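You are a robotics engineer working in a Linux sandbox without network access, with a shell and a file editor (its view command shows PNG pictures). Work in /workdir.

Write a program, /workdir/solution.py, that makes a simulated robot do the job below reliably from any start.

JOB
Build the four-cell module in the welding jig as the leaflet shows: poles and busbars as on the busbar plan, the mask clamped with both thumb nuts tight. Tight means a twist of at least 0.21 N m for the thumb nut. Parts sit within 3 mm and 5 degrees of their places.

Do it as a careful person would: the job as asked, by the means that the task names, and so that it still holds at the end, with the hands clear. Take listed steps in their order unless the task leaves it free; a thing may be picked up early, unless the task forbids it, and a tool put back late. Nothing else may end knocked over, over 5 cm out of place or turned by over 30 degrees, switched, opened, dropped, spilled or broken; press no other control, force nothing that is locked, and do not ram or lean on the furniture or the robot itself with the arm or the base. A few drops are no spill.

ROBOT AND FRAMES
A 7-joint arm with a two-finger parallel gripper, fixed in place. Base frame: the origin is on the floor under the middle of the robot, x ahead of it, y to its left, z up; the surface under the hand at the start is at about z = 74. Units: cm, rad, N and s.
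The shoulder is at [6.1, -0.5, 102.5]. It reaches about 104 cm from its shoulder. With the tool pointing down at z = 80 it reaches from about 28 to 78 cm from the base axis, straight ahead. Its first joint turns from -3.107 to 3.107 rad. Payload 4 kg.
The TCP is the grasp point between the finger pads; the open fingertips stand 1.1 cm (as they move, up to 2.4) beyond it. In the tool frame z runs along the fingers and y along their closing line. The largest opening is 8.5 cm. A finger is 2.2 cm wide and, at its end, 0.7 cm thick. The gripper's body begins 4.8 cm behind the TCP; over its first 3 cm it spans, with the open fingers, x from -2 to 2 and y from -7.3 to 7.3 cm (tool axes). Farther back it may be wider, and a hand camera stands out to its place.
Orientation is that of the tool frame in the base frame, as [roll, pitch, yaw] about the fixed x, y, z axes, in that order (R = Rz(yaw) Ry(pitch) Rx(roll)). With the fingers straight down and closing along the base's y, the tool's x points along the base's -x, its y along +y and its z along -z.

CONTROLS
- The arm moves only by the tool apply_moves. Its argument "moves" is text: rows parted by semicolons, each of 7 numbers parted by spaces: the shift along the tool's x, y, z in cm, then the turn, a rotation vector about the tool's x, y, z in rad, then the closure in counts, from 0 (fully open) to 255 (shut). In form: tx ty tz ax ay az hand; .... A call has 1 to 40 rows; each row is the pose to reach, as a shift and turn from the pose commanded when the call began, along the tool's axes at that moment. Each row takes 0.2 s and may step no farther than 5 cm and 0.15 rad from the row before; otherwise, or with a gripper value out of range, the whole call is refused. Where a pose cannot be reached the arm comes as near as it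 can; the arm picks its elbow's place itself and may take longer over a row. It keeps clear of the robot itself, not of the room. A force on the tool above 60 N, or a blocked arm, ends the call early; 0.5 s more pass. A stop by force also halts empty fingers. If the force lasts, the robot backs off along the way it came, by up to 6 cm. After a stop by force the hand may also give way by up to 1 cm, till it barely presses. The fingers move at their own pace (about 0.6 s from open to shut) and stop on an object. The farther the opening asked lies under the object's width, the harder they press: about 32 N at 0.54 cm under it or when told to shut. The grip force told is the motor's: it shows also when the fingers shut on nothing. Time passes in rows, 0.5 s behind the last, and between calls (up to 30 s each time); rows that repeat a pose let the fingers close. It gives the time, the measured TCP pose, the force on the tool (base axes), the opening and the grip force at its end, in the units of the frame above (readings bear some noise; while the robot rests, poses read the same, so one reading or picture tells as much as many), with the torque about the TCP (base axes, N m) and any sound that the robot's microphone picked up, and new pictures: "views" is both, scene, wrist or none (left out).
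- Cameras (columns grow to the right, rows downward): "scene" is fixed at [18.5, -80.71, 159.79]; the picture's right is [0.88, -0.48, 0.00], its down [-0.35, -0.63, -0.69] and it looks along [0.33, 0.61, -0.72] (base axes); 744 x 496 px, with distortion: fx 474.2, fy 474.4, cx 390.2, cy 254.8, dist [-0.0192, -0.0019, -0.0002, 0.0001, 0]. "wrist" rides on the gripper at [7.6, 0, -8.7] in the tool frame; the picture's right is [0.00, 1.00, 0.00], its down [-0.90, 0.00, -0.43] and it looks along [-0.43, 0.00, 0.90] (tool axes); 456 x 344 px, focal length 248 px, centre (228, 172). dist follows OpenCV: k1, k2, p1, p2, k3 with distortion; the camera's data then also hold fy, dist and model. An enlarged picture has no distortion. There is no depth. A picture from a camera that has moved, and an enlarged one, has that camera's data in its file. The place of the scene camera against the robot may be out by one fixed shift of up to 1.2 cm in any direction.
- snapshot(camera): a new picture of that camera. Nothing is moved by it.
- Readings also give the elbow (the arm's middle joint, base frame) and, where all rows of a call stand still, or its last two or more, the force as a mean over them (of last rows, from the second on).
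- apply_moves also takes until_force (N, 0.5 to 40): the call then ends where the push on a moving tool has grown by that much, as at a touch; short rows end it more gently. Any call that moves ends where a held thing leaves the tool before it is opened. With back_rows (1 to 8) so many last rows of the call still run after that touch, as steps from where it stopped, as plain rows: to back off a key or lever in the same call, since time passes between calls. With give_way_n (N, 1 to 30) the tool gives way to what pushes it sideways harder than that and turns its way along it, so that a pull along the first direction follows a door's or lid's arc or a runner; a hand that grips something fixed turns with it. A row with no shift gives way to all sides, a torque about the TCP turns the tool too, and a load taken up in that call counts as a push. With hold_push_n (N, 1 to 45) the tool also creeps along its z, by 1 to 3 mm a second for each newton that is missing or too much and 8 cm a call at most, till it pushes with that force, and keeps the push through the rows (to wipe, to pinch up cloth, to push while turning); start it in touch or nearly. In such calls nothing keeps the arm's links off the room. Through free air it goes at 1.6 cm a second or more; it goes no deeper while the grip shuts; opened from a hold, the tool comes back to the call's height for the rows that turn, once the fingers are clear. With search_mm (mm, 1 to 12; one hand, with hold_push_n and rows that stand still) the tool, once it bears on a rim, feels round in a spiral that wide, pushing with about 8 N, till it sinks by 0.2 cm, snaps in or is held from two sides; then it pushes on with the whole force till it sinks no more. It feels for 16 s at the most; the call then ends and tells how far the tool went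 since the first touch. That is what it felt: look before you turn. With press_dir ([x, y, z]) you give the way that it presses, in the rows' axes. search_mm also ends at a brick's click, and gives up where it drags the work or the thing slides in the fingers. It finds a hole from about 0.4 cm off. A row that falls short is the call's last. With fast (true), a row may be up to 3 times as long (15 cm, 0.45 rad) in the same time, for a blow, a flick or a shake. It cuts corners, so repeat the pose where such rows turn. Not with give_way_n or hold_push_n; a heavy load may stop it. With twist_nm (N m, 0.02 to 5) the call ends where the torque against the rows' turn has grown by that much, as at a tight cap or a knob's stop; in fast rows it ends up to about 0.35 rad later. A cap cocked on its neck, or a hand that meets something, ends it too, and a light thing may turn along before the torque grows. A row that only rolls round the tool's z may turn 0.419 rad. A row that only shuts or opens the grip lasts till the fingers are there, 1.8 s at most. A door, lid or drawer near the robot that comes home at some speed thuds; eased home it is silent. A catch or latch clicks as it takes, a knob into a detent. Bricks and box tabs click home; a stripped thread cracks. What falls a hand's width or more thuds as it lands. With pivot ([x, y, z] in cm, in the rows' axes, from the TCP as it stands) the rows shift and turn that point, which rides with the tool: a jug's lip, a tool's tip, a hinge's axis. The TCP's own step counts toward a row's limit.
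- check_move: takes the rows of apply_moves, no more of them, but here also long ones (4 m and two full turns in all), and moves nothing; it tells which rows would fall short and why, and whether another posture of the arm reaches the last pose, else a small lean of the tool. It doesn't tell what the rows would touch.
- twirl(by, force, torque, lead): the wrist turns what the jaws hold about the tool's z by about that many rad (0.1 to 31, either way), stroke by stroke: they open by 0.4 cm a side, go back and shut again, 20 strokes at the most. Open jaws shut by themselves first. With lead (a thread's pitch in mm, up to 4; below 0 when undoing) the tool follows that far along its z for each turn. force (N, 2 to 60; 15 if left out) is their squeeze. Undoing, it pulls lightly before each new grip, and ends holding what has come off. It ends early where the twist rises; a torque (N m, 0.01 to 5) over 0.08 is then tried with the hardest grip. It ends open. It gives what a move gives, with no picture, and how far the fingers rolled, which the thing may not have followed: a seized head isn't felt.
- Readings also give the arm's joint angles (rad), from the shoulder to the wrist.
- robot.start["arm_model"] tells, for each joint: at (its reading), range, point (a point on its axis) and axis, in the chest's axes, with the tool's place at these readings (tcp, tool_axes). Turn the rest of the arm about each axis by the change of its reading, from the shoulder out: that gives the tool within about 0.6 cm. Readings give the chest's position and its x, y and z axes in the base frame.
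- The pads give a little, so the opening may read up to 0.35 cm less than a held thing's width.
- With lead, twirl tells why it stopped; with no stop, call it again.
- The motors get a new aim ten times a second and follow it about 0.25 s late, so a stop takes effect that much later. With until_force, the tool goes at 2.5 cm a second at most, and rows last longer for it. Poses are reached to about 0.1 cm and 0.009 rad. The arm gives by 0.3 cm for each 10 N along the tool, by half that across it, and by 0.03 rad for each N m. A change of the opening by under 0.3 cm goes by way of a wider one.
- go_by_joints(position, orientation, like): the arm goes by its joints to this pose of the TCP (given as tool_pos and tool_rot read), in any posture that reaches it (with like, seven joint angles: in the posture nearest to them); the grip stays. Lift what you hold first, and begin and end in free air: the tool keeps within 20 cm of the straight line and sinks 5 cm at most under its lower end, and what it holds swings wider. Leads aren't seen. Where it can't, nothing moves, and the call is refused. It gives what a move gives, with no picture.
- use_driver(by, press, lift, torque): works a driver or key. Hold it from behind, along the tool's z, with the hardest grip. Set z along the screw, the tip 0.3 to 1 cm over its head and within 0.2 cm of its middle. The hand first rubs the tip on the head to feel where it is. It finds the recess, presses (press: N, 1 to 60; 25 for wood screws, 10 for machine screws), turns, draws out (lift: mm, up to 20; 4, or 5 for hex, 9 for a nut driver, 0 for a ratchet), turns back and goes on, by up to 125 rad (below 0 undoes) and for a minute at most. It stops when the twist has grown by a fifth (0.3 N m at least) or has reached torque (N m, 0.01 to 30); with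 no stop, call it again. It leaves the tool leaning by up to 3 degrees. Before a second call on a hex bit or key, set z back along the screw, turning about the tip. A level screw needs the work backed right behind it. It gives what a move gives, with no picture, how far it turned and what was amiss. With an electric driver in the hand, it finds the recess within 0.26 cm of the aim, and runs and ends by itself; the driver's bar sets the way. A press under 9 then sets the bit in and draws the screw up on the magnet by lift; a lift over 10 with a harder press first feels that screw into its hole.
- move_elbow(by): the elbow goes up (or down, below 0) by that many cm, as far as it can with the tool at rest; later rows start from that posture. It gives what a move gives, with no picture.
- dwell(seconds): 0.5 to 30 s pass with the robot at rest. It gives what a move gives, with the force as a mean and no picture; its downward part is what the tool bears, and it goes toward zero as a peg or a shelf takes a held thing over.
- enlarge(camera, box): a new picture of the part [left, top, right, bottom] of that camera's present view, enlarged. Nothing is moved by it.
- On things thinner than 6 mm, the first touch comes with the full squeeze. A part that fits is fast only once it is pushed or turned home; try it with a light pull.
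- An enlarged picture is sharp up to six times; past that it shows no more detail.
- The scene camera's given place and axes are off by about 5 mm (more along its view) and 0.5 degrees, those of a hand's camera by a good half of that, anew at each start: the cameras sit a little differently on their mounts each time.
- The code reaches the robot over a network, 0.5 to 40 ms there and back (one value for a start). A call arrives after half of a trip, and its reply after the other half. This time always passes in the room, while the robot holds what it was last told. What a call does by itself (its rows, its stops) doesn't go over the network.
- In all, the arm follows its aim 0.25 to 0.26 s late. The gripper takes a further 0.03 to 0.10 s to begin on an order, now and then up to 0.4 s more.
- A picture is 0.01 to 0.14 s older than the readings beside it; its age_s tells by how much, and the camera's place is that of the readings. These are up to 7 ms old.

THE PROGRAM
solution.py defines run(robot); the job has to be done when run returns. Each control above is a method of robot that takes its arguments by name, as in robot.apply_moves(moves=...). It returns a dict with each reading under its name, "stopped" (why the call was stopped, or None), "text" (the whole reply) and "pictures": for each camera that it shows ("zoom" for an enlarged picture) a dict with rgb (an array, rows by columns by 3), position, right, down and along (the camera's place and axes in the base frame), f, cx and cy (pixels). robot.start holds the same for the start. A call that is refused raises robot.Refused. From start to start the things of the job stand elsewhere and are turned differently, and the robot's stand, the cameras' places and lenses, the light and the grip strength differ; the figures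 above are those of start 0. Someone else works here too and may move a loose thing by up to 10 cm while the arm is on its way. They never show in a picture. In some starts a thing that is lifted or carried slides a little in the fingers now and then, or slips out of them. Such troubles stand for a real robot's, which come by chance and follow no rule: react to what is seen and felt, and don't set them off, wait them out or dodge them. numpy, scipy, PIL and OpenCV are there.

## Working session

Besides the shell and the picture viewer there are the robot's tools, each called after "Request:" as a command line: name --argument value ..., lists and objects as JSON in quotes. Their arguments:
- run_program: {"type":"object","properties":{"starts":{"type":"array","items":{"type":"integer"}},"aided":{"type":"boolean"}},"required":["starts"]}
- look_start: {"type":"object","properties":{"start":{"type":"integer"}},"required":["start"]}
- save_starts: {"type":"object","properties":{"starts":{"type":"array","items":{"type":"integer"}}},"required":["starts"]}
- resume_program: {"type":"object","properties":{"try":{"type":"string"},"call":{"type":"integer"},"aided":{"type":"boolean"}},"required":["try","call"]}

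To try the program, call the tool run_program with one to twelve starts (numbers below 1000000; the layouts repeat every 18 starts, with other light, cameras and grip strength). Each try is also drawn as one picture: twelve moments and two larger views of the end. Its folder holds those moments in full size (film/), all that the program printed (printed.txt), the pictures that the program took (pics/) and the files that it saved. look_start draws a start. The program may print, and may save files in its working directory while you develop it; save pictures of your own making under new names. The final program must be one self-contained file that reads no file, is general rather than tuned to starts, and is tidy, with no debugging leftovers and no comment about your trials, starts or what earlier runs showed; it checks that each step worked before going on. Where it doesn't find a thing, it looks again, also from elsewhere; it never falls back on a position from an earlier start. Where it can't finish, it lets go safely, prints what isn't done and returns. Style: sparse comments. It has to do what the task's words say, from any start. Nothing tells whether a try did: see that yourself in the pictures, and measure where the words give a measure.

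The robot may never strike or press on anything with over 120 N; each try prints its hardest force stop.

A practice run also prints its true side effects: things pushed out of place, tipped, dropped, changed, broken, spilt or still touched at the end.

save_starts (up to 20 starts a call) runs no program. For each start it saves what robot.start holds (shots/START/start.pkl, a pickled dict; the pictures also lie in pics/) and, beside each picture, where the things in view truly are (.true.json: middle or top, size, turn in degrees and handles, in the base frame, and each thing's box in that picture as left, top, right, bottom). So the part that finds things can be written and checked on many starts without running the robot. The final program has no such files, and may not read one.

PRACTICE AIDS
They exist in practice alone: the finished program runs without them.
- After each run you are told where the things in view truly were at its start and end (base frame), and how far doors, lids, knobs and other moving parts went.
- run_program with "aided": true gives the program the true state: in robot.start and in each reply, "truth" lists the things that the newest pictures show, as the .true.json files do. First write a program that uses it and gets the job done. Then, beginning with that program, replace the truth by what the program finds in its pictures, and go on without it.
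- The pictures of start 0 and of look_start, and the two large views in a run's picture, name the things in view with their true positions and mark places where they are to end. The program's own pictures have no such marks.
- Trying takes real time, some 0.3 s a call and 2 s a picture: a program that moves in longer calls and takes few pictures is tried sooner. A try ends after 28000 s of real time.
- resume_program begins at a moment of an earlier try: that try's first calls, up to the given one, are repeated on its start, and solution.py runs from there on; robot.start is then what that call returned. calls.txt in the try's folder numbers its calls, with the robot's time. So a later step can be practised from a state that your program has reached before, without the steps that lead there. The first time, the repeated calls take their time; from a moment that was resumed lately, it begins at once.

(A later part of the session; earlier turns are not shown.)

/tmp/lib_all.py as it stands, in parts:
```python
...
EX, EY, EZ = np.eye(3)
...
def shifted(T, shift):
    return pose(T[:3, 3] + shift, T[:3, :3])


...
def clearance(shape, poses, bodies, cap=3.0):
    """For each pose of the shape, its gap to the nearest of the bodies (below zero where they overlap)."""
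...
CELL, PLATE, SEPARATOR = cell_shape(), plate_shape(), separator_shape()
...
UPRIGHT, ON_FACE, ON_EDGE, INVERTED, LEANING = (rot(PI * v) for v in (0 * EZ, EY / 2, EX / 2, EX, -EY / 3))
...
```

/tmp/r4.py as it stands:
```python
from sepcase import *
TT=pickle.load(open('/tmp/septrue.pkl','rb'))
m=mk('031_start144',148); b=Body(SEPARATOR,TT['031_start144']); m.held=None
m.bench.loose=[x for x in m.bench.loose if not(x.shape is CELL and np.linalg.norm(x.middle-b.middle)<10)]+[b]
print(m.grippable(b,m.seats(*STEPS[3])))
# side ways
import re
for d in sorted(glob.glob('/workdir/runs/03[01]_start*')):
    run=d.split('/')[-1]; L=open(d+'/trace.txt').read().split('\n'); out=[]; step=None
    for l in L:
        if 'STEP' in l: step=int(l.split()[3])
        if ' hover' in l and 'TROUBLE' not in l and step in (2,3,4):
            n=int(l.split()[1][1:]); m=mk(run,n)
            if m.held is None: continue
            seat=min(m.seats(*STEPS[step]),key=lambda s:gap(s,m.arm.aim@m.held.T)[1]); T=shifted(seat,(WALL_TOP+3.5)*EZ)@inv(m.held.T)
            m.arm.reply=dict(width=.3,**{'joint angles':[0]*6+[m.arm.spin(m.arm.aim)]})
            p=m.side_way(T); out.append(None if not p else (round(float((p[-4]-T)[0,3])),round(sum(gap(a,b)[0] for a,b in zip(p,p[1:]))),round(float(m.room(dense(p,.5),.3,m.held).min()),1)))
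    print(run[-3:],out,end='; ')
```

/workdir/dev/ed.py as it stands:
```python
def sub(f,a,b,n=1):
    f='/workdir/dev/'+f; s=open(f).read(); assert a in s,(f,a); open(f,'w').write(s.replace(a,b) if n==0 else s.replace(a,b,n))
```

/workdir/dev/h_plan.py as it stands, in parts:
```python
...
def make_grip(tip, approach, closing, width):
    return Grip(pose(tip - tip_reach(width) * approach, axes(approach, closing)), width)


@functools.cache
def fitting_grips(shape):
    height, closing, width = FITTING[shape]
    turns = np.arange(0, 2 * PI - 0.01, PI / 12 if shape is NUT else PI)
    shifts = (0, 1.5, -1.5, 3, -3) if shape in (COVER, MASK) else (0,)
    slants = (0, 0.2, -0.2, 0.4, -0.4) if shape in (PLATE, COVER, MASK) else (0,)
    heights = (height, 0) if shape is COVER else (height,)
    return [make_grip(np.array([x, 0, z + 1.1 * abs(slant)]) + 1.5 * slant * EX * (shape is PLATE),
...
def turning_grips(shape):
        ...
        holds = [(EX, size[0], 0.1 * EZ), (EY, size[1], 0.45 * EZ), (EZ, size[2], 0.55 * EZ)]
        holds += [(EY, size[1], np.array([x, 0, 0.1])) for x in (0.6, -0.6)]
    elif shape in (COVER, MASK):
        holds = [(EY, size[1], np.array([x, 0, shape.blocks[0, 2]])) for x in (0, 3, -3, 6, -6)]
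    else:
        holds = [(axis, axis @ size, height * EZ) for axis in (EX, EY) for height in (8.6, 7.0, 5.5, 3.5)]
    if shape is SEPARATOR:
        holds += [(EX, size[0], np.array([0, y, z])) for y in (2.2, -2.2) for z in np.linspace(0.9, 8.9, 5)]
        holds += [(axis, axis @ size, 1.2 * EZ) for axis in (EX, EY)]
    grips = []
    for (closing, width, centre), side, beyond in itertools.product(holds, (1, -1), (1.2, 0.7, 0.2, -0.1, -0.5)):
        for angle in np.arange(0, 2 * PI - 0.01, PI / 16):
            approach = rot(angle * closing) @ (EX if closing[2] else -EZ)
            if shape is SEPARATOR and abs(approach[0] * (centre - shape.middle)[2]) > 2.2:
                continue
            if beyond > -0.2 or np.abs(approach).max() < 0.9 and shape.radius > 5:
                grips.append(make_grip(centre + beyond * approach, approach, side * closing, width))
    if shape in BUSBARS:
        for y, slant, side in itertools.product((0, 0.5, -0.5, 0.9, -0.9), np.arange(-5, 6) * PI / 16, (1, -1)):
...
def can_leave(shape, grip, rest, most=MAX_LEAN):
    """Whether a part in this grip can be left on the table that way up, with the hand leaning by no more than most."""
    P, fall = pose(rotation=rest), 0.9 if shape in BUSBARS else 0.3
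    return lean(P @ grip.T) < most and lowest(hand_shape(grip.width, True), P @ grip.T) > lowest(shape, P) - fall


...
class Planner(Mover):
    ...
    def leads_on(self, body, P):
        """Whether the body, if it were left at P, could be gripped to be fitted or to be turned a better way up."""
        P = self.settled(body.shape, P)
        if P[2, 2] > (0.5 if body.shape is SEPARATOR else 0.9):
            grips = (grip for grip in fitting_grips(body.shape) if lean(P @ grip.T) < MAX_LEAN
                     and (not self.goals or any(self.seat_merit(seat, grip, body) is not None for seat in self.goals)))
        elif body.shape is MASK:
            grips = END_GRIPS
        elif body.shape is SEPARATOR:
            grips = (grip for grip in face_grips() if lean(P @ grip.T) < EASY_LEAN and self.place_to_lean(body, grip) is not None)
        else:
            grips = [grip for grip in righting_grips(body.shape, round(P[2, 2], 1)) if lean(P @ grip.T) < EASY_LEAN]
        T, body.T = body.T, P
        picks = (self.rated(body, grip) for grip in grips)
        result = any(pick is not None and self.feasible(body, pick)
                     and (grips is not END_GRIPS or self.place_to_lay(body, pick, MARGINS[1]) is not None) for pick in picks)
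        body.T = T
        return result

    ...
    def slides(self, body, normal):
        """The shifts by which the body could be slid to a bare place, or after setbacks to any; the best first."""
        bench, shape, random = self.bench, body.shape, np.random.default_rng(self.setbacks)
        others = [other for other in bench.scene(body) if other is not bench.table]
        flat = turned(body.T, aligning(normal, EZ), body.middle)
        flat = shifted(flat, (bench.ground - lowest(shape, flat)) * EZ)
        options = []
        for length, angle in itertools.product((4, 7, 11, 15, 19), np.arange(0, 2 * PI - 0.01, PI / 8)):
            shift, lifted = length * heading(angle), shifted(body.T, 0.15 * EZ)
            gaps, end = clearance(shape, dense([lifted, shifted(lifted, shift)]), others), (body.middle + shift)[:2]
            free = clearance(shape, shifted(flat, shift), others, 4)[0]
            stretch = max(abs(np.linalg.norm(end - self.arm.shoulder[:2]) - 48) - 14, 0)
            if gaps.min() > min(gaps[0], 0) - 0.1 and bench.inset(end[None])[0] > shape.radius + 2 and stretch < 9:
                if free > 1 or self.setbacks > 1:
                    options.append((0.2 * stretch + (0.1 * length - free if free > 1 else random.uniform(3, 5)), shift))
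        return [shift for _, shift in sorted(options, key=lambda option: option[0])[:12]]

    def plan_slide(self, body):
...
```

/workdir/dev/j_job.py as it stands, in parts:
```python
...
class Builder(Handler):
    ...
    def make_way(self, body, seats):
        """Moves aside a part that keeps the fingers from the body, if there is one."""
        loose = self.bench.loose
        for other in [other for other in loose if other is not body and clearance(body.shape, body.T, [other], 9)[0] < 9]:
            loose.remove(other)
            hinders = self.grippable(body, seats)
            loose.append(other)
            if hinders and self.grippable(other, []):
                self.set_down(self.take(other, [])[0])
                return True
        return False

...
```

View /tmp/a.png

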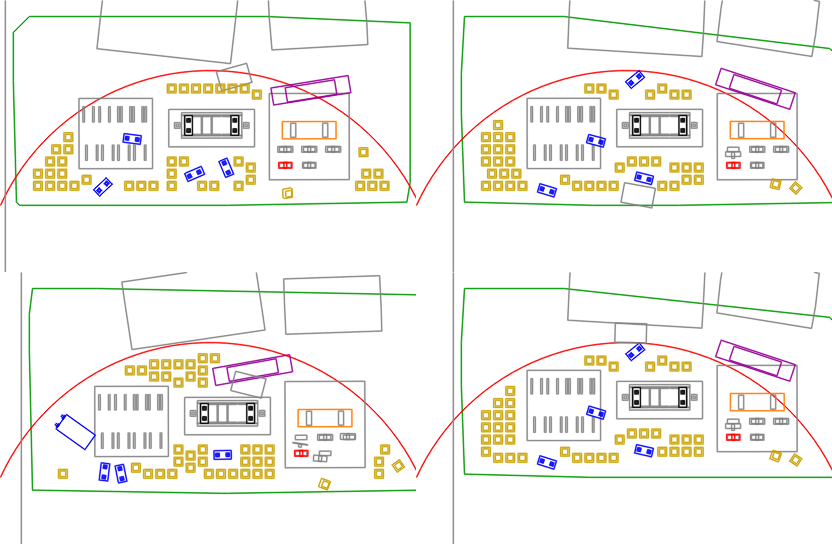

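```bash
cd /workdir/dev; cat > /tmp/e5.py <<'E'
from ed import sub
sub('h_plan.py','''@functools.cache
def face_grips():
    """The grips in which a separator that lies flat can be taken."""
    return [grip for grip in turning_grips(SEPARATOR) if any(can_leave(SEPARATOR, grip, rest) for rest in (ON_FACE, ON_FACE.T))]


''','')
sub('h_plan.py','''@functools.cache
def turning_grips(shape):''','''# A separator that lies flat is taken by its long edges, with the fingertips level with its underside.
FACE_GRIPS = [make_grip(height * EZ + (0.15 - 1.1 * abs(np.sin(slant))) * face, np.cos(slant) * face + np.sin(slant) * EZ, side, 6.2)
              for face in (EX, -EX) for side in (EY, -EY) for slant in np.arange(-5, 6) * 0.19 for height in (2.9, 4.9, 6.9)]


@functools.cache
def turning_grips(shape):''')
sub('h_plan.py','''        holds += [(axis, axis @ size, 1.2 * EZ) for axis in (EX, EY)]
    grips = []
''','''        holds += [(axis, axis @ size, 1.2 * EZ) for axis in (EX, EY)]
    grips = FACE_GRIPS * (shape is SEPARATOR)
''')
sub('h_plan.py','in face_grips() if','in FACE_GRIPS if')
sub('h_plan.py','''        return [shift for _, shift in sorted(options, key=lambda option: option[0])[:12]]
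''','''        shifts = [shift for _, shift in sorted(options, key=lambda option: option[0])[:20]]
        return sorted(shifts, key=lambda shift: not self.leads_on(body, shifted(flat, shift)))
''')
sub('j_job.py','''        loose = self.bench.loose
        for other in [other for other in loose if other is not body and clearance(body.shape, body.T, [other], 9)[0] < 9]:
''','''        loose, needed = self.bench.loose, [body] + [self.bench.rack] * (body.shape is SEPARATOR)
        for other in [other for other in loose if other is not body and clearance(other.shape, other.T, needed, 9)[0] < 9]:
''')
E
PYTHONPATH=/workdir/dev:$PYTHONPATH python /tmp/e5.py; ./py.sh /tmp/r2.py | sed 's/  */ /g; s/tip \[[^]]*\]//; s/the separator cannot be gripped where it is/NO/' | cut -c1-130 | grep -v True & ./py.sh /tmp/r4.py > /tmp/o4; wait; cat /tmp/o4
```

```text
031_start144 NO [-1.31 14.31 3.04] r[88.4 31.5 49.1] 0.0 None 1.1 0.0
031_start146 False w 0.3 open 1.8  lean 0.86 0.83 merit 1.72 [6. 8.69 9.44] r[ 117.8 -117.8 18.2] 0.6
032_start144 False w 6.2 open 8.4  lean 0.18 0.98 merit 2.35 [-6. 1.79 9.71] r[121.4 121.4 -11.9] 1.0
032_start144 False w 6.2 open 8.4  lean 0.76 0.61 merit 1.26 [-6. -3.21 9.71] r[121.4 121.4 -11.9] 0.6
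032_start144 False w 6.2 open 8.4  lean 0.38 0.99 merit 2.22 [-6. 6.79 9.71] r[121.4 121.4 -11.9] 0.7
032_start145 NO [19.96 4.12 -0.3 ] r[-75.2 58.3 56.1] 0.8705395821774864 None 0.3 0.1
032_start146 NO [-7.76 -5.39 0.05] r[-87.4 54.4 71.5] 0.7710870532027865 ('[-2.76 -0.31 9.07] r[-112.9 69.4 -59.4]', np.float64(0.
032_start146 False w 6.2 open 8.4  lean 0.57 0.80 merit 2.07 [-6. -6.79 9.71] r[-121.4 121.4 11.9] 0.4
032_start151 NO [20.47 17.74 -0.91] r[-74.9 67. 75.6] 0.6896664147681091 ('[-2.6 0.08 4.87] r[-38.2 83.6 -41.5]', np.float64(0.009
032_start151 False w 6.2 open 8.4  lean 0.57 0.42 merit 2.13 [ 6. -7.74 0.1 ] r[-25.9 25.9 87.3] 0.8
032_start138 NO [ 8.83 7.03 -0.38] r[-72.1 73.4 86.3] 0.7180493996932775 None 0.5 0.2
032_start152 NO [ 8.58 11. 0.14] r[-105.9 35.7 105.9] 0.5241091651078141 ('[-2.6 0.02 1.98] r[-36.9 84.9 -37.3]', np.float64(0.009
032_start152 False w 6.2 open 8.4  lean 0.38 0.38 merit 2.13 [-7.01 20.51 -0.65] r[-127.3 0.1 127.3] 0.7
032_start152 False w 6.2 open 8.4  lean 0.76 0.20 merit 1.94 [6. 4.31 0.1 ] r[ 27.3 27.3 -87. ] 0.5
033_start150 NO [ 7.76 -11.28 0.4 ] r[-59.9 68.7 55.4] 0.6986385360417364 None 0.5 0.2
033_start145 False w 6.2 open 6.8  lean 0.76 0.50 merit 0.60 [6. 3.31 9.44] r[-117.8 117.8 18.2] 0.4
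033_start149 False w 6.2 open 8.4  lean 0.38 0.58 merit 2.25 [6. 4.31 0.1 ] r[ 27.3 27.3 -87. ] 0.4
033_start138 False w 6.2 open 7.2  lean 0.38 0.58 merit 1.45 [6. 4.31 0.1 ] r[ 27.3 27.3 -87. ] 0.9
033_start152 False w 6.2 open 8.4  lean 0.76 0.20 merit 1.42 [ 6. -1.28 8.15] r[-107.4 107.4 33.7] 0.7
True
132 [(6, 32, 2.2), (6, 38, 2.2), (6, 45, 2.2)]; 133 [(6, 31, 2.2), (6, 38, 2.2), (5, 45, 2.2)]; 134 [(6, 31, 2.2), (6, 38, 2.2), (6, 45, 2.2)]; 135 [(6, 31, 2.2), (6, 38, 2.2), (6, 45, 2.2)]; 136 [(-3, 35, 2.1), (-3, 41, 1.2), None]; 137 [(6, 31, 2.2), (6, 38, 2.2), (6, 45, 2.2)]; 138 [(6, 32, 1.2), (6, 39, 1.4), (-3, 48, 2.0)]; 139 [(6, 31, 1.4), (6, 38, 1.4), (6, 45, 1.4)]; 140 [(6, 32, 2.2), (6, 38, 2.2), (6, 44, 2.2)]; 141 [(6, 32, 2.1), (6, 39, 2.0), (4, 46, 2.0)]; 142 [(3, 31, 1.6), None, None]; 143 [(3, 31, 1.8), (3, 37, 1.2), None]; 144 [(-3, 36, 1.8), (-3, 38, 1.8), None]; 145 [(-3, 37, 1.4), (-3, 44, 1.4), (-3, 51, 1.5)]; 146 [(6, 32, 2.2), (6, 38, 2.2), (6, 45, 2.2)]; 147 [(3, 31, 1.8), (3, 38, 1.8), (3, 45, 1.8)]; 148 [(6, 31, 2.2), (6, 38, 2.2), (5, 45, 1.6)]; 149 [(6, 32, 2.2), (6, 39, 2.2), (3, 46, 2.2)]; 150 [(6, 32, 2.2), (6, 38, 2.2), (6, 45, 2.2)]; 151 [(6, 32, 2.2), (6, 38, 2.2), (6, 45, 2.2)]; 152 [(6, 32, 2.2), (6, 38, 2.2), (6, 45, 2.2)]; 153 [(6, 32, 2.2), (6, 38, 2.2), (6, 45, 2.2)]; 154 [(-3, 36, 2.1), (-3, 40, 1.2), None]; 155 [(3, 31, 2.1), (3, 38, 2.2), (3, 45, 2.2)]; 
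```

```bash
cd /workdir/dev; ls; cat make.sh; wc -l *.py; mkdir -p old/v13 && cp [a-x]_*.py old/v13/; ls ../runs | tail -12
```

```text
a_base.py
b_arm.py
c_vision.py
d_shapes.py
data1.pkl
e_find.py
ed.py
explib.py
f.sh
f_bench.py
fake.py
find_all.py
fix0.pkl
g_move.py
h_plan.py
i_handle.py
j_job.py
make.sh
mont.py
old
plan_all.py
py.sh
reg.py
resume.py
t.sh
tools.py
trace.txt
truth.pkl
truth.py
v.py
world0.pkl
world1.pkl
world10.pkl
world11.pkl
world12.pkl
world13.pkl
world14.pkl
world15.pkl
world16.pkl
world17.pkl
world2.pkl
world3.pkl
world4.pkl
world5.pkl
world6.pkl
world7.pkl
world8.pkl
world9.pkl
x_data.py
x_data2.py
x_data3.py
x_dev.py
#!/bin/sh
cd /workdir/dev; cat [a-w]_*.py "$@" > ../solution.py; python -m py_compile ../solution.py; wc -l ../solution.py
   113 a_base.py
   166 b_arm.py
   343 c_vision.py
   240 d_shapes.py
   449 e_find.py
     2 ed.py
    38 explib.py
   140 f_bench.py
    18 fake.py
    22 find_all.py
   265 g_move.py
   398 h_plan.py
   227 i_handle.py
   377 j_job.py
    12 mont.py
    18 plan_all.py
    15 reg.py
    28 resume.py
   122 tools.py
    16 truth.py
    10 v.py
    47 x_data.py
    21 x_data2.py
    12 x_data3.py
   120 x_dev.py
  3219 total
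032_start148
032_start151
032_start152
032_start153
033_start138
033_start144
033_start145
033_start146
033_start149
033_start150
033_start151
033_start152
```

```bash
cd /workdir/dev; cat a_base.py b_arm.py f_bench.py
```

```text
"""Builds the four-cell module in the welding jig. Units: cm, rad, N."""
import collections
import copy
import functools
import itertools

import cv2
import numpy as np
from scipy.sparse.csgraph import dijkstra
from scipy.spatial.distance import cdist
from scipy.spatial.transform import Rotation

PI = np.pi
EX, EY, EZ = np.eye(3)


class Trouble(Exception):
    """A step did not work out; `place` is where things may have changed."""

    def __init__(self, message, place=None):
        super().__init__(message)
        self.place = place


# ---------------------------------------------------------------- geometry

def unit(v):
    v = np.asarray(v, float)
    return v / np.maximum(np.linalg.norm(v, axis=-1, keepdims=True), 1e-12)


def wrap(angle):
    return (angle + PI) % (2 * PI) - PI


def rot(vector):
    return cv2.Rodrigues(np.asarray(vector, float))[0]


def rotvec(matrix):
    return Rotation.from_matrix(matrix).as_rotvec()


def pose(position=(0, 0, 0), rotation=None):
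    T = np.eye(4)
    T[:3, 3] = position
    if rotation is not None:
        T[:3, :3] = rotation
    return T


def inv(T):
    return pose(-T[:3, :3].T @ T[:3, 3], T[:3, :3].T)


def apply(T, points):
    return np.asarray(points, float) @ T[:3, :3].T + T[:3, 3]


def shifted(T, shift):
    return pose(T[:3, 3] + shift, T[:3, :3])


def turned(T, vector, about):
    R = rot(vector)
    return pose(about + R @ (T[:3, 3] - about), R @ T[:3, :3])


def gap(A, B):
    """Distance and angle between two poses."""
    cosine = (np.trace(A[:3, :3].T @ B[:3, :3]) - 1) / 2
    return np.linalg.norm(A[:3, 3] - B[:3, 3]), np.arccos(np.clip(cosine, -1, 1))


def blend(A, B, share):
    R = rot(share * rotvec(B[:3, :3] @ A[:3, :3].T)) @ A[:3, :3]
    return pose(A[:3, 3] + share * (B[:3, 3] - A[:3, 3]), R)


def dense(path, step=1.0):
    """The poses of a path with others between them."""
    poses = [path[0]]
    for A, B in zip(path, path[1:]):
        distance, angle = gap(A, B)
        count = int(max(distance, angle * 12) / step) + 1
        poses += [blend(A, B, (i + 1) / count) for i in range(count)]
    return np.array(poses)


def backed(T, distance):
    return shifted(T, -distance * T[:3, 2])


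def lean(T):
    """The angle between a tool pose and straight down."""
    return np.arccos(np.clip(-T[..., 2, 2], -1, 1))


def axes(z, y):
    z = unit(z)
    y = unit(y - np.dot(y, z) * z)
    return np.column_stack([np.cross(y, z), y, z])


def heading(angle):
    return np.array([np.cos(angle), np.sin(angle), 0.0])


def aligning(a, b):
    """The smallest turn that takes direction a to direction b."""
    axis = np.cross(a, b)
    return unit(axis) * np.arctan2(np.linalg.norm(axis), np.dot(a, b))


# ---------------------------------------------------------------- the arm

MAX_OPENING = 8.5
CAMERA_MOUNT = pose([7.64, 0, -8.64], axes([-0.4305, 0, 0.9026], np.array([-0.9026, 0, -0.4305])))


def closure(opening):
    return int(round(np.interp(opening, [0, 0.81, 1.87, 3.53, 5.23, 6.85, 8.51], [255, 230, 200, 150, 100, 50, 0])))


def tip_reach(opening):
    """How far the fingertips stand beyond the TCP."""
    return np.sqrt(5.715 ** 2 - (opening / 2 - 0.5) ** 2) - 3.25


class Arm:
    """Moves to poses given in the base frame and keeps track of the commanded pose."""

    def __init__(self, robot):
        self.robot = robot
        self.reply = robot.start
        self.aim = self.measured()
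        self.grip, self.trail = closure(self.width), []
        model = robot.start["arm_model"]
        points = np.array(model["point"])
        self.shoulder = np.array(robot.start["chest position"]) + points[1] * [1, 0, 1]
        self.upper = np.linalg.norm(points[3] - points[1])
        self.fore = np.linalg.norm(points[5] - points[3])
        self.hand = np.linalg.norm(np.array(model["tcp"]) - points[5])

    @property
    def width(self):
        return self.reply["width"]

    @property
    def force(self):
        return np.array(self.reply["ft_force"])

    def measured(self):
        return pose(self.reply["tool_pos"], Rotation.from_euler("xyz", self.reply["tool_rot"]).as_matrix())

    def forearm(self, position, z):
        """Shoulder-to-wrist distance and the forearm's direction, with the elbow up."""
        span = position - self.hand * z - self.shoulder
        length = np.linalg.norm(span)
        along = span / length
        up = unit(EZ - along[2] * along)
        cosine = np.clip((self.fore ** 2 + length ** 2 - self.upper ** 2) / (2 * self.fore * length), -1, 1)
        return length, along * cosine - up * np.sqrt(1 - cosine ** 2)

    def spin(self, T):
        """About the last joint's angle at this pose."""
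        z = T[:3, 2]
        hinge = unit(np.cross(z, self.forearm(T[:3, 3], z)[1]))
        return -np.arctan2(np.cross(hinge, T[:3, 1]) @ z, hinge @ T[:3, 1])

    def with_spin(self, position, z, spin):
        hinge = unit(np.cross(z, self.forearm(position, z)[1]))
        return pose(position, axes(z, rot(-spin * z) @ hinge))

    def reaches(self, T, margin=0.0):
        position, z = T[:3, 3], T[:3, 2]
        length, forearm = self.forearm(position, z)
        bend = np.arccos(np.clip(forearm @ z, -1, 1))
        wrist = (position - self.hand * z - self.shoulder) * [1, 1, 0]
        camera = apply(T, CAMERA_MOUNT[:3, 3])
        return bool(25.5 + margin < length < self.upper + self.fore - 0.7 - margin and 0.4 + 0.07 * margin < bend < 1.95
                    and np.linalg.norm(wrist) > 15 + 1.5 * margin
                    and unit(np.cross(z, forearm)) @ unit(np.cross(wrist, EZ)) > 0.12 * margin
                    and min(np.linalg.norm((p - self.shoulder)[:2]) for p in (position, camera)) > 17)

    def allows(self, T, margin=0.0):
        return self.reaches(T, margin) and abs(self.spin(T)) < 2.85

    def outward(self, position):
        return unit((position - self.shoulder) * [1, 1, 0])

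    def present_spin(self):
        joint = self.reply["joint angles"][6]
        return joint + wrap(self.spin(self.aim) - joint)

    def twisted(self):
        """Whether the shoulder or the wrist has swung over to its other side, where the joints soon run out."""
        _, shoulder, upper, _, fore, wrist, _ = self.reply["joint angles"]
        return abs(upper) > (0.8 if shoulder < 0 else 2.0) or abs(fore) > 2.0 or wrist < 0

    def untwist(self, position):
        """Goes by the joints to the usual posture: elbow up, tool straight down."""
        out = self.outward(position)
        angles = Rotation.from_matrix(self.with_spin(position, -EZ, 0)[:3, :3]).as_euler("xyz")
        self.call("go_by_joints", position=position.tolist(), orientation=angles.tolist(),
                  like=[float(np.arctan2(out[1], out[0])), 0.25, 0, 1.4, 0, 1.5, 0])
        self.aim = self.measured()

    def call(self, control, **arguments):
        try:
            self.reply = getattr(self.robot, control)(**arguments)
        except self.robot.Refused as refusal:
            raise Trouble("a call was refused (%s)" % refusal)
        return self.reply

    def send(self, poses, grips=None, **options):
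        """One call of rows. Returns whether it ran to its end."""
        start, rows = self.aim, []
        for T, grip in zip(poses, grips or [self.grip] * len(poses)):
            step = inv(start) @ T
            rows.append("%.4f %.4f %.4f %.5f %.5f %.5f %d" % (*step[:3, 3], *rotvec(step[:3, :3]), grip))
            self.grip = grip
        self.call("apply_moves", moves="; ".join(rows), **options)
        fine = not self.reply["stopped"] and "out of reach" not in self.reply["text"]
        if fine and gap(self.measured(), poses[-1])[0] > 0.4:
            self.rest(1.0)
        now = self.measured()
        distance, angle = gap(now, poses[-1])
        if not fine or distance > 1.0 or angle > 0.06:
            self.aim = now
            self.trail = [start] + poses[:int(np.argmin([gap(now, T)[0] for T in poses]))]
            return False
        self.aim = poses[-1] if np.linalg.norm(self.force) > 5 else blend(poses[-1], now, 0.15)
        return True

    def follow(self, path, speed=3.5, **options):
        """Runs along a dense list of poses, easing in and out; speed is in cm a row."""
        poses = [self.aim] + list(path)
        lengths = [max(d / speed, a / min(0.135, speed * 0.06), 1e-6)
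                   for d, a in (gap(A, B) for A, B in zip(poses, poses[1:]))]
        marks = np.r_[0, np.cumsum(lengths)]
        count = int(np.ceil(marks[-1] + (2 if speed > 1 and marks[-1] > 0.3 else 0)))
        pace = np.minimum(np.minimum(np.arange(1, count + 1), np.arange(count, 0, -1)) / 3, 1)
        if speed <= 1:
            pace[:] = 1
        rows = []
        for mark in np.cumsum(pace) / pace.sum() * marks[-1]:
            i = min(np.searchsorted(marks, mark, side="right"), len(lengths)) - 1
            rows.append(blend(poses[i], poses[i + 1], (mark - marks[i]) / lengths[i]))
        return all(self.send(rows[i:i + 40], **options) for i in range(0, len(rows), 40))

    def arc(self, A, B, spin_a, spin_b, bow=(0, 0)):
        """Poses from A to B round the shoulder, the last joint turning evenly; bow bends them outward and up."""
        a, b = A[:3, 3] - self.shoulder, B[:3, 3] - self.shoulder
        ends = np.array([[np.hypot(v[0], v[1]), np.arctan2(v[1], v[0]), v[2]] for v in (a, b)])
        za, zb = (rot(-end[1] * EZ) @ T[:3, 2] for end, T in zip(ends, (A, B)))
        count = int(max(np.linalg.norm(a - b) / 3, abs(spin_a - spin_b) / 0.15, np.linalg.norm(za - zb) / 0.1)) + 1
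        path = []
        for share in np.arange(1, count + 1) / count:
            bend = np.sin(PI * share) ** 0.7 * np.array([bow[0], 0, bow[1]])
            radius, angle, height = ends[0] + share * (ends[1] - ends[0]) + bend
            z = rot(angle * EZ) @ unit(za + share * (zb - za))
            path.append(self.with_spin(self.shoulder + radius * heading(angle) + height * EZ, z,
                                       spin_a + share * (spin_b - spin_a)))
        return path

    def set_opening(self, opening):
        self.send([self.aim] * 3, [closure(opening)] * 3)

    def twirl(self, angle, torque, pitch):
        """Turns what is between the fingers along its thread. Returns how far, and whether the torque was met."""
        reply = self.call("twirl", by=float(angle), force=15, torque=torque, lead=float(np.copysign(10 * pitch, angle)))
        self.aim, self.grip = self.measured(), closure(self.width)
        return abs(reply["fingers rolled"]), "torque asked" in (reply["stopped"] or "")

    def rest(self, seconds=0.5):
        """Stands still; returns the mean force on the tool."""
        return np.array(self.call("dwell", seconds=seconds)["mean force"])



# ---------------------------------------------------------------- what stands on the table

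TABLE_HEIGHT = 74.0
BESIDE_JIG = {TRAY: (-3.5, -30.5, -0.4), RACK: (-2.5, 30, -0.4)}


class Bench:
    """The fixtures and the parts, where they were last seen."""

    def __init__(self):
        self.table = Body(TABLE, pose([50, 0, TABLE_HEIGHT]))
        self.jig = self.tray = self.rack = self.border = None
        self.fixtures, self.loose, self.mounted, self.doubts = [self.table], [], [], []

    @property
    def ground(self):
        return self.table.T[2, 3]

    def scene(self, but=None):
        return [body for body in self.fixtures + self.loose + self.mounted if body is not but]

    def holder(self, shape):
        return self.rack if shape in TALL else self.tray

    def in_the_way(self, body):
        return bool(clearance(body.shape, body.T, [self.jig] + self.mounted)[0] < 1)

    def inset(self, places):
        """How far within the table's border each place lies."""
        sides = unit(np.roll(self.border, -1, 0) - self.border)
        within = places[:, None] - self.border
        return np.min(sides[:, 0] * within[..., 1] - sides[:, 1] * within[..., 0], axis=1)

    def places(self, step, centre=None, radius=None, beyond=1.5):
        """A grid of places on the table, or on the part of it round a centre."""
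        low, high = self.border.min(0) - beyond, self.border.max(0) + beyond
        grid = np.stack(np.meshgrid(*(np.arange(a, b, step) for a, b in zip(low, high))), -1).reshape(-1, 2)
        if centre is None:
            centre, radius = np.zeros(2), 93 + beyond
        grid = grid[np.linalg.norm(grid - centre[:2], axis=1) < radius]
        return grid[self.inset(grid) > -beyond]

    def align(self, bodies, views, reaches, slack, good):
        """Fits fixtures together with the camera's seat on the hand, from other guesses too if the jig fits badly."""
        guess, poses = View.fix, [body.T for body in bodies]
        for shift in (0 * EX, 0.6 * EX, -0.6 * EX, 0.6 * EY, -0.6 * EY):
            View.fix = shifted(guess, shift)
            for body, T in zip(bodies, poses):
                body.T = T
            fit(bodies, views, self.scene(), reaches, slack, calibrate=True)
            if self.jig.score > good:
                return
        View.fix = np.eye(4)
        raise Trouble("the jig is not clearly in sight")

    def find_fixtures(self, views):
        balance(views)
        self.fixtures, self.loose = [self.table], []
        grid = np.array(list(itertools.product(range(10, 96), range(-90, 91), [self.ground])))
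        green = (votes(grid, views, GREEN) > 0.55).reshape(86, 181).astype(np.uint8)
        green = cv2.morphologyEx(green, cv2.MORPH_OPEN, np.ones((3, 3), np.uint8)).ravel() > 0
        self.border = cv2.convexHull(grid[green, :2].astype(np.float32))[:, 0].astype(float)
        found = seek(JIG, 1, views, self.places(2), self.ground, [], 0.2)
        if not found:
            raise Trouble("the jig is not in sight")
        self.jig = Body(JIG, levelled(found[0].T, self.ground + 1.2))
        self.align([self.jig], views, (2, 1.4, 1, 0.5, 0.25), LEVEL, 0.5)
        self.tray, self.rack = (Body(shape, self.jig.T @ pose(place)) for shape, place in BESIDE_JIG.items())
        self.fixtures = [self.table, self.jig, self.tray, self.rack]
        for body in (self.tray, self.rack):
            fit([body], views, self.fixtures, (1.5, 0.7, 0.3), LEVEL)
            if body.score < 0.4:
                for found in seek(body.shape, 1, views, self.places(2), self.ground, self.scene(body), 0.3):
                    body.T = levelled(found.T, self.ground + 0.8)
        fit(self.fixtures[1:], views, self.fixtures, (0.5, 0.25), LEVEL, calibrate=True)
        for shape, side in ((LEAFLET, 1), (PLAN, -1)):
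            places = self.places(LOOKS[shape].step, beyond=20)
            behind, left = (places - self.jig.T[:2, 3] - [10, -10]).T
            self.fixtures += seek(shape, 1, views, places[(behind > 0) & (side * left > 0)], self.ground, self.fixtures, 0.3)
        # The table stands with its left end to a wall.
        self.fixtures.append(Body(WALL, pose([0, self.border[:, 1].max() + 2.5, self.ground])))

    def exposure(self, body, views):
        """The largest share of the body that one of the views shows."""
        points = apply(body.T, body.shape.spots[:, :3])
        return max(in_sight(points, view, self.scene(body)).mean() for view in views)

    def confirm(self, body, views):
        """Refits the body to fresh views; tells whether it is still there."""
        near = climb(body.shape, body.T, views, np.array([0.6, 0.6, 0.05, 0.02, 0.02, 0.15]))[0]
        tries = [Body(body.shape, T) for T in (body.T.copy(), near)]
        for fresh in tries:
            settle(fresh, views, self.scene(body), slack=np.array([0.5, 0.5, 0.15, 0.06, 0.06, 0.1]))
        fresh = tries[int(tries[1].score > tries[0].score + 0.05)]
        if body.shape is NUT:
            fresh.T[:3, :3] = rot(aligning(body.T[:3, 2], fresh.T[:3, 2])) @ body.T[:3, :3]
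        if fresh.score >= GOOD_FIT:
            body.T, body.score = fresh.T, fresh.score
        return fresh.score >= GOOD_FIT

    def review(self, views, bodies):
        """Forgets those of the bodies that the views should show and do not."""
        for body in list(bodies):
            if self.exposure(body, views) > 0.6 and not self.confirm(body, views):
                self.forget(body)

    def review_signs(self, views):
        """Finds anew a sign that no longer stands where it did."""
        for sign in [body for body in self.fixtures if body.shape in (LEAFLET, PLAN) and self.exposure(body, views) > 0.5]:
            old = Body(sign.shape, sign.T)
            settle(old, views, self.scene(sign), slack=RESTING)
            if old.score < 0.5:
                places = self.places(LOOKS[sign.shape].step, sign.middle, 12, 30)
                for found in seek(sign.shape, 1, views, places, self.ground, self.fixtures[:4], max(old.score + 0.15, 0.5)):
                    sign.T = found.T

    def mount(self, body):
        self.loose.remove(body)
        self.mounted.append(body)
        if body.shape is not NUT:
            body.T = body.seat

    def forget(self, body):
        self.loose.remove(body)
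        self.doubts.append(body)

    def missing(self, shape):
        return STOCK[shape] - sum(body.shape is shape for body in self.loose + self.mounted)

    def lacking(self, shapes):
        return [shape for shape in shapes if self.missing(shape) > 0]

    def find_parts(self, shapes, views, centre=None, radius=None, tumbled=False, beyond=1.5):
        """Looks for those parts of these shapes that are not accounted for."""
        for shape in self.lacking(shapes):
            places = self.places(LOOKS[shape].step, centre, radius, beyond)
            self.loose += seek(shape, self.missing(shape), views, places, self.ground, self.scene(),
                               GOOD_FIT + 0.05 * tumbled, tumbled, self.doubts)
```

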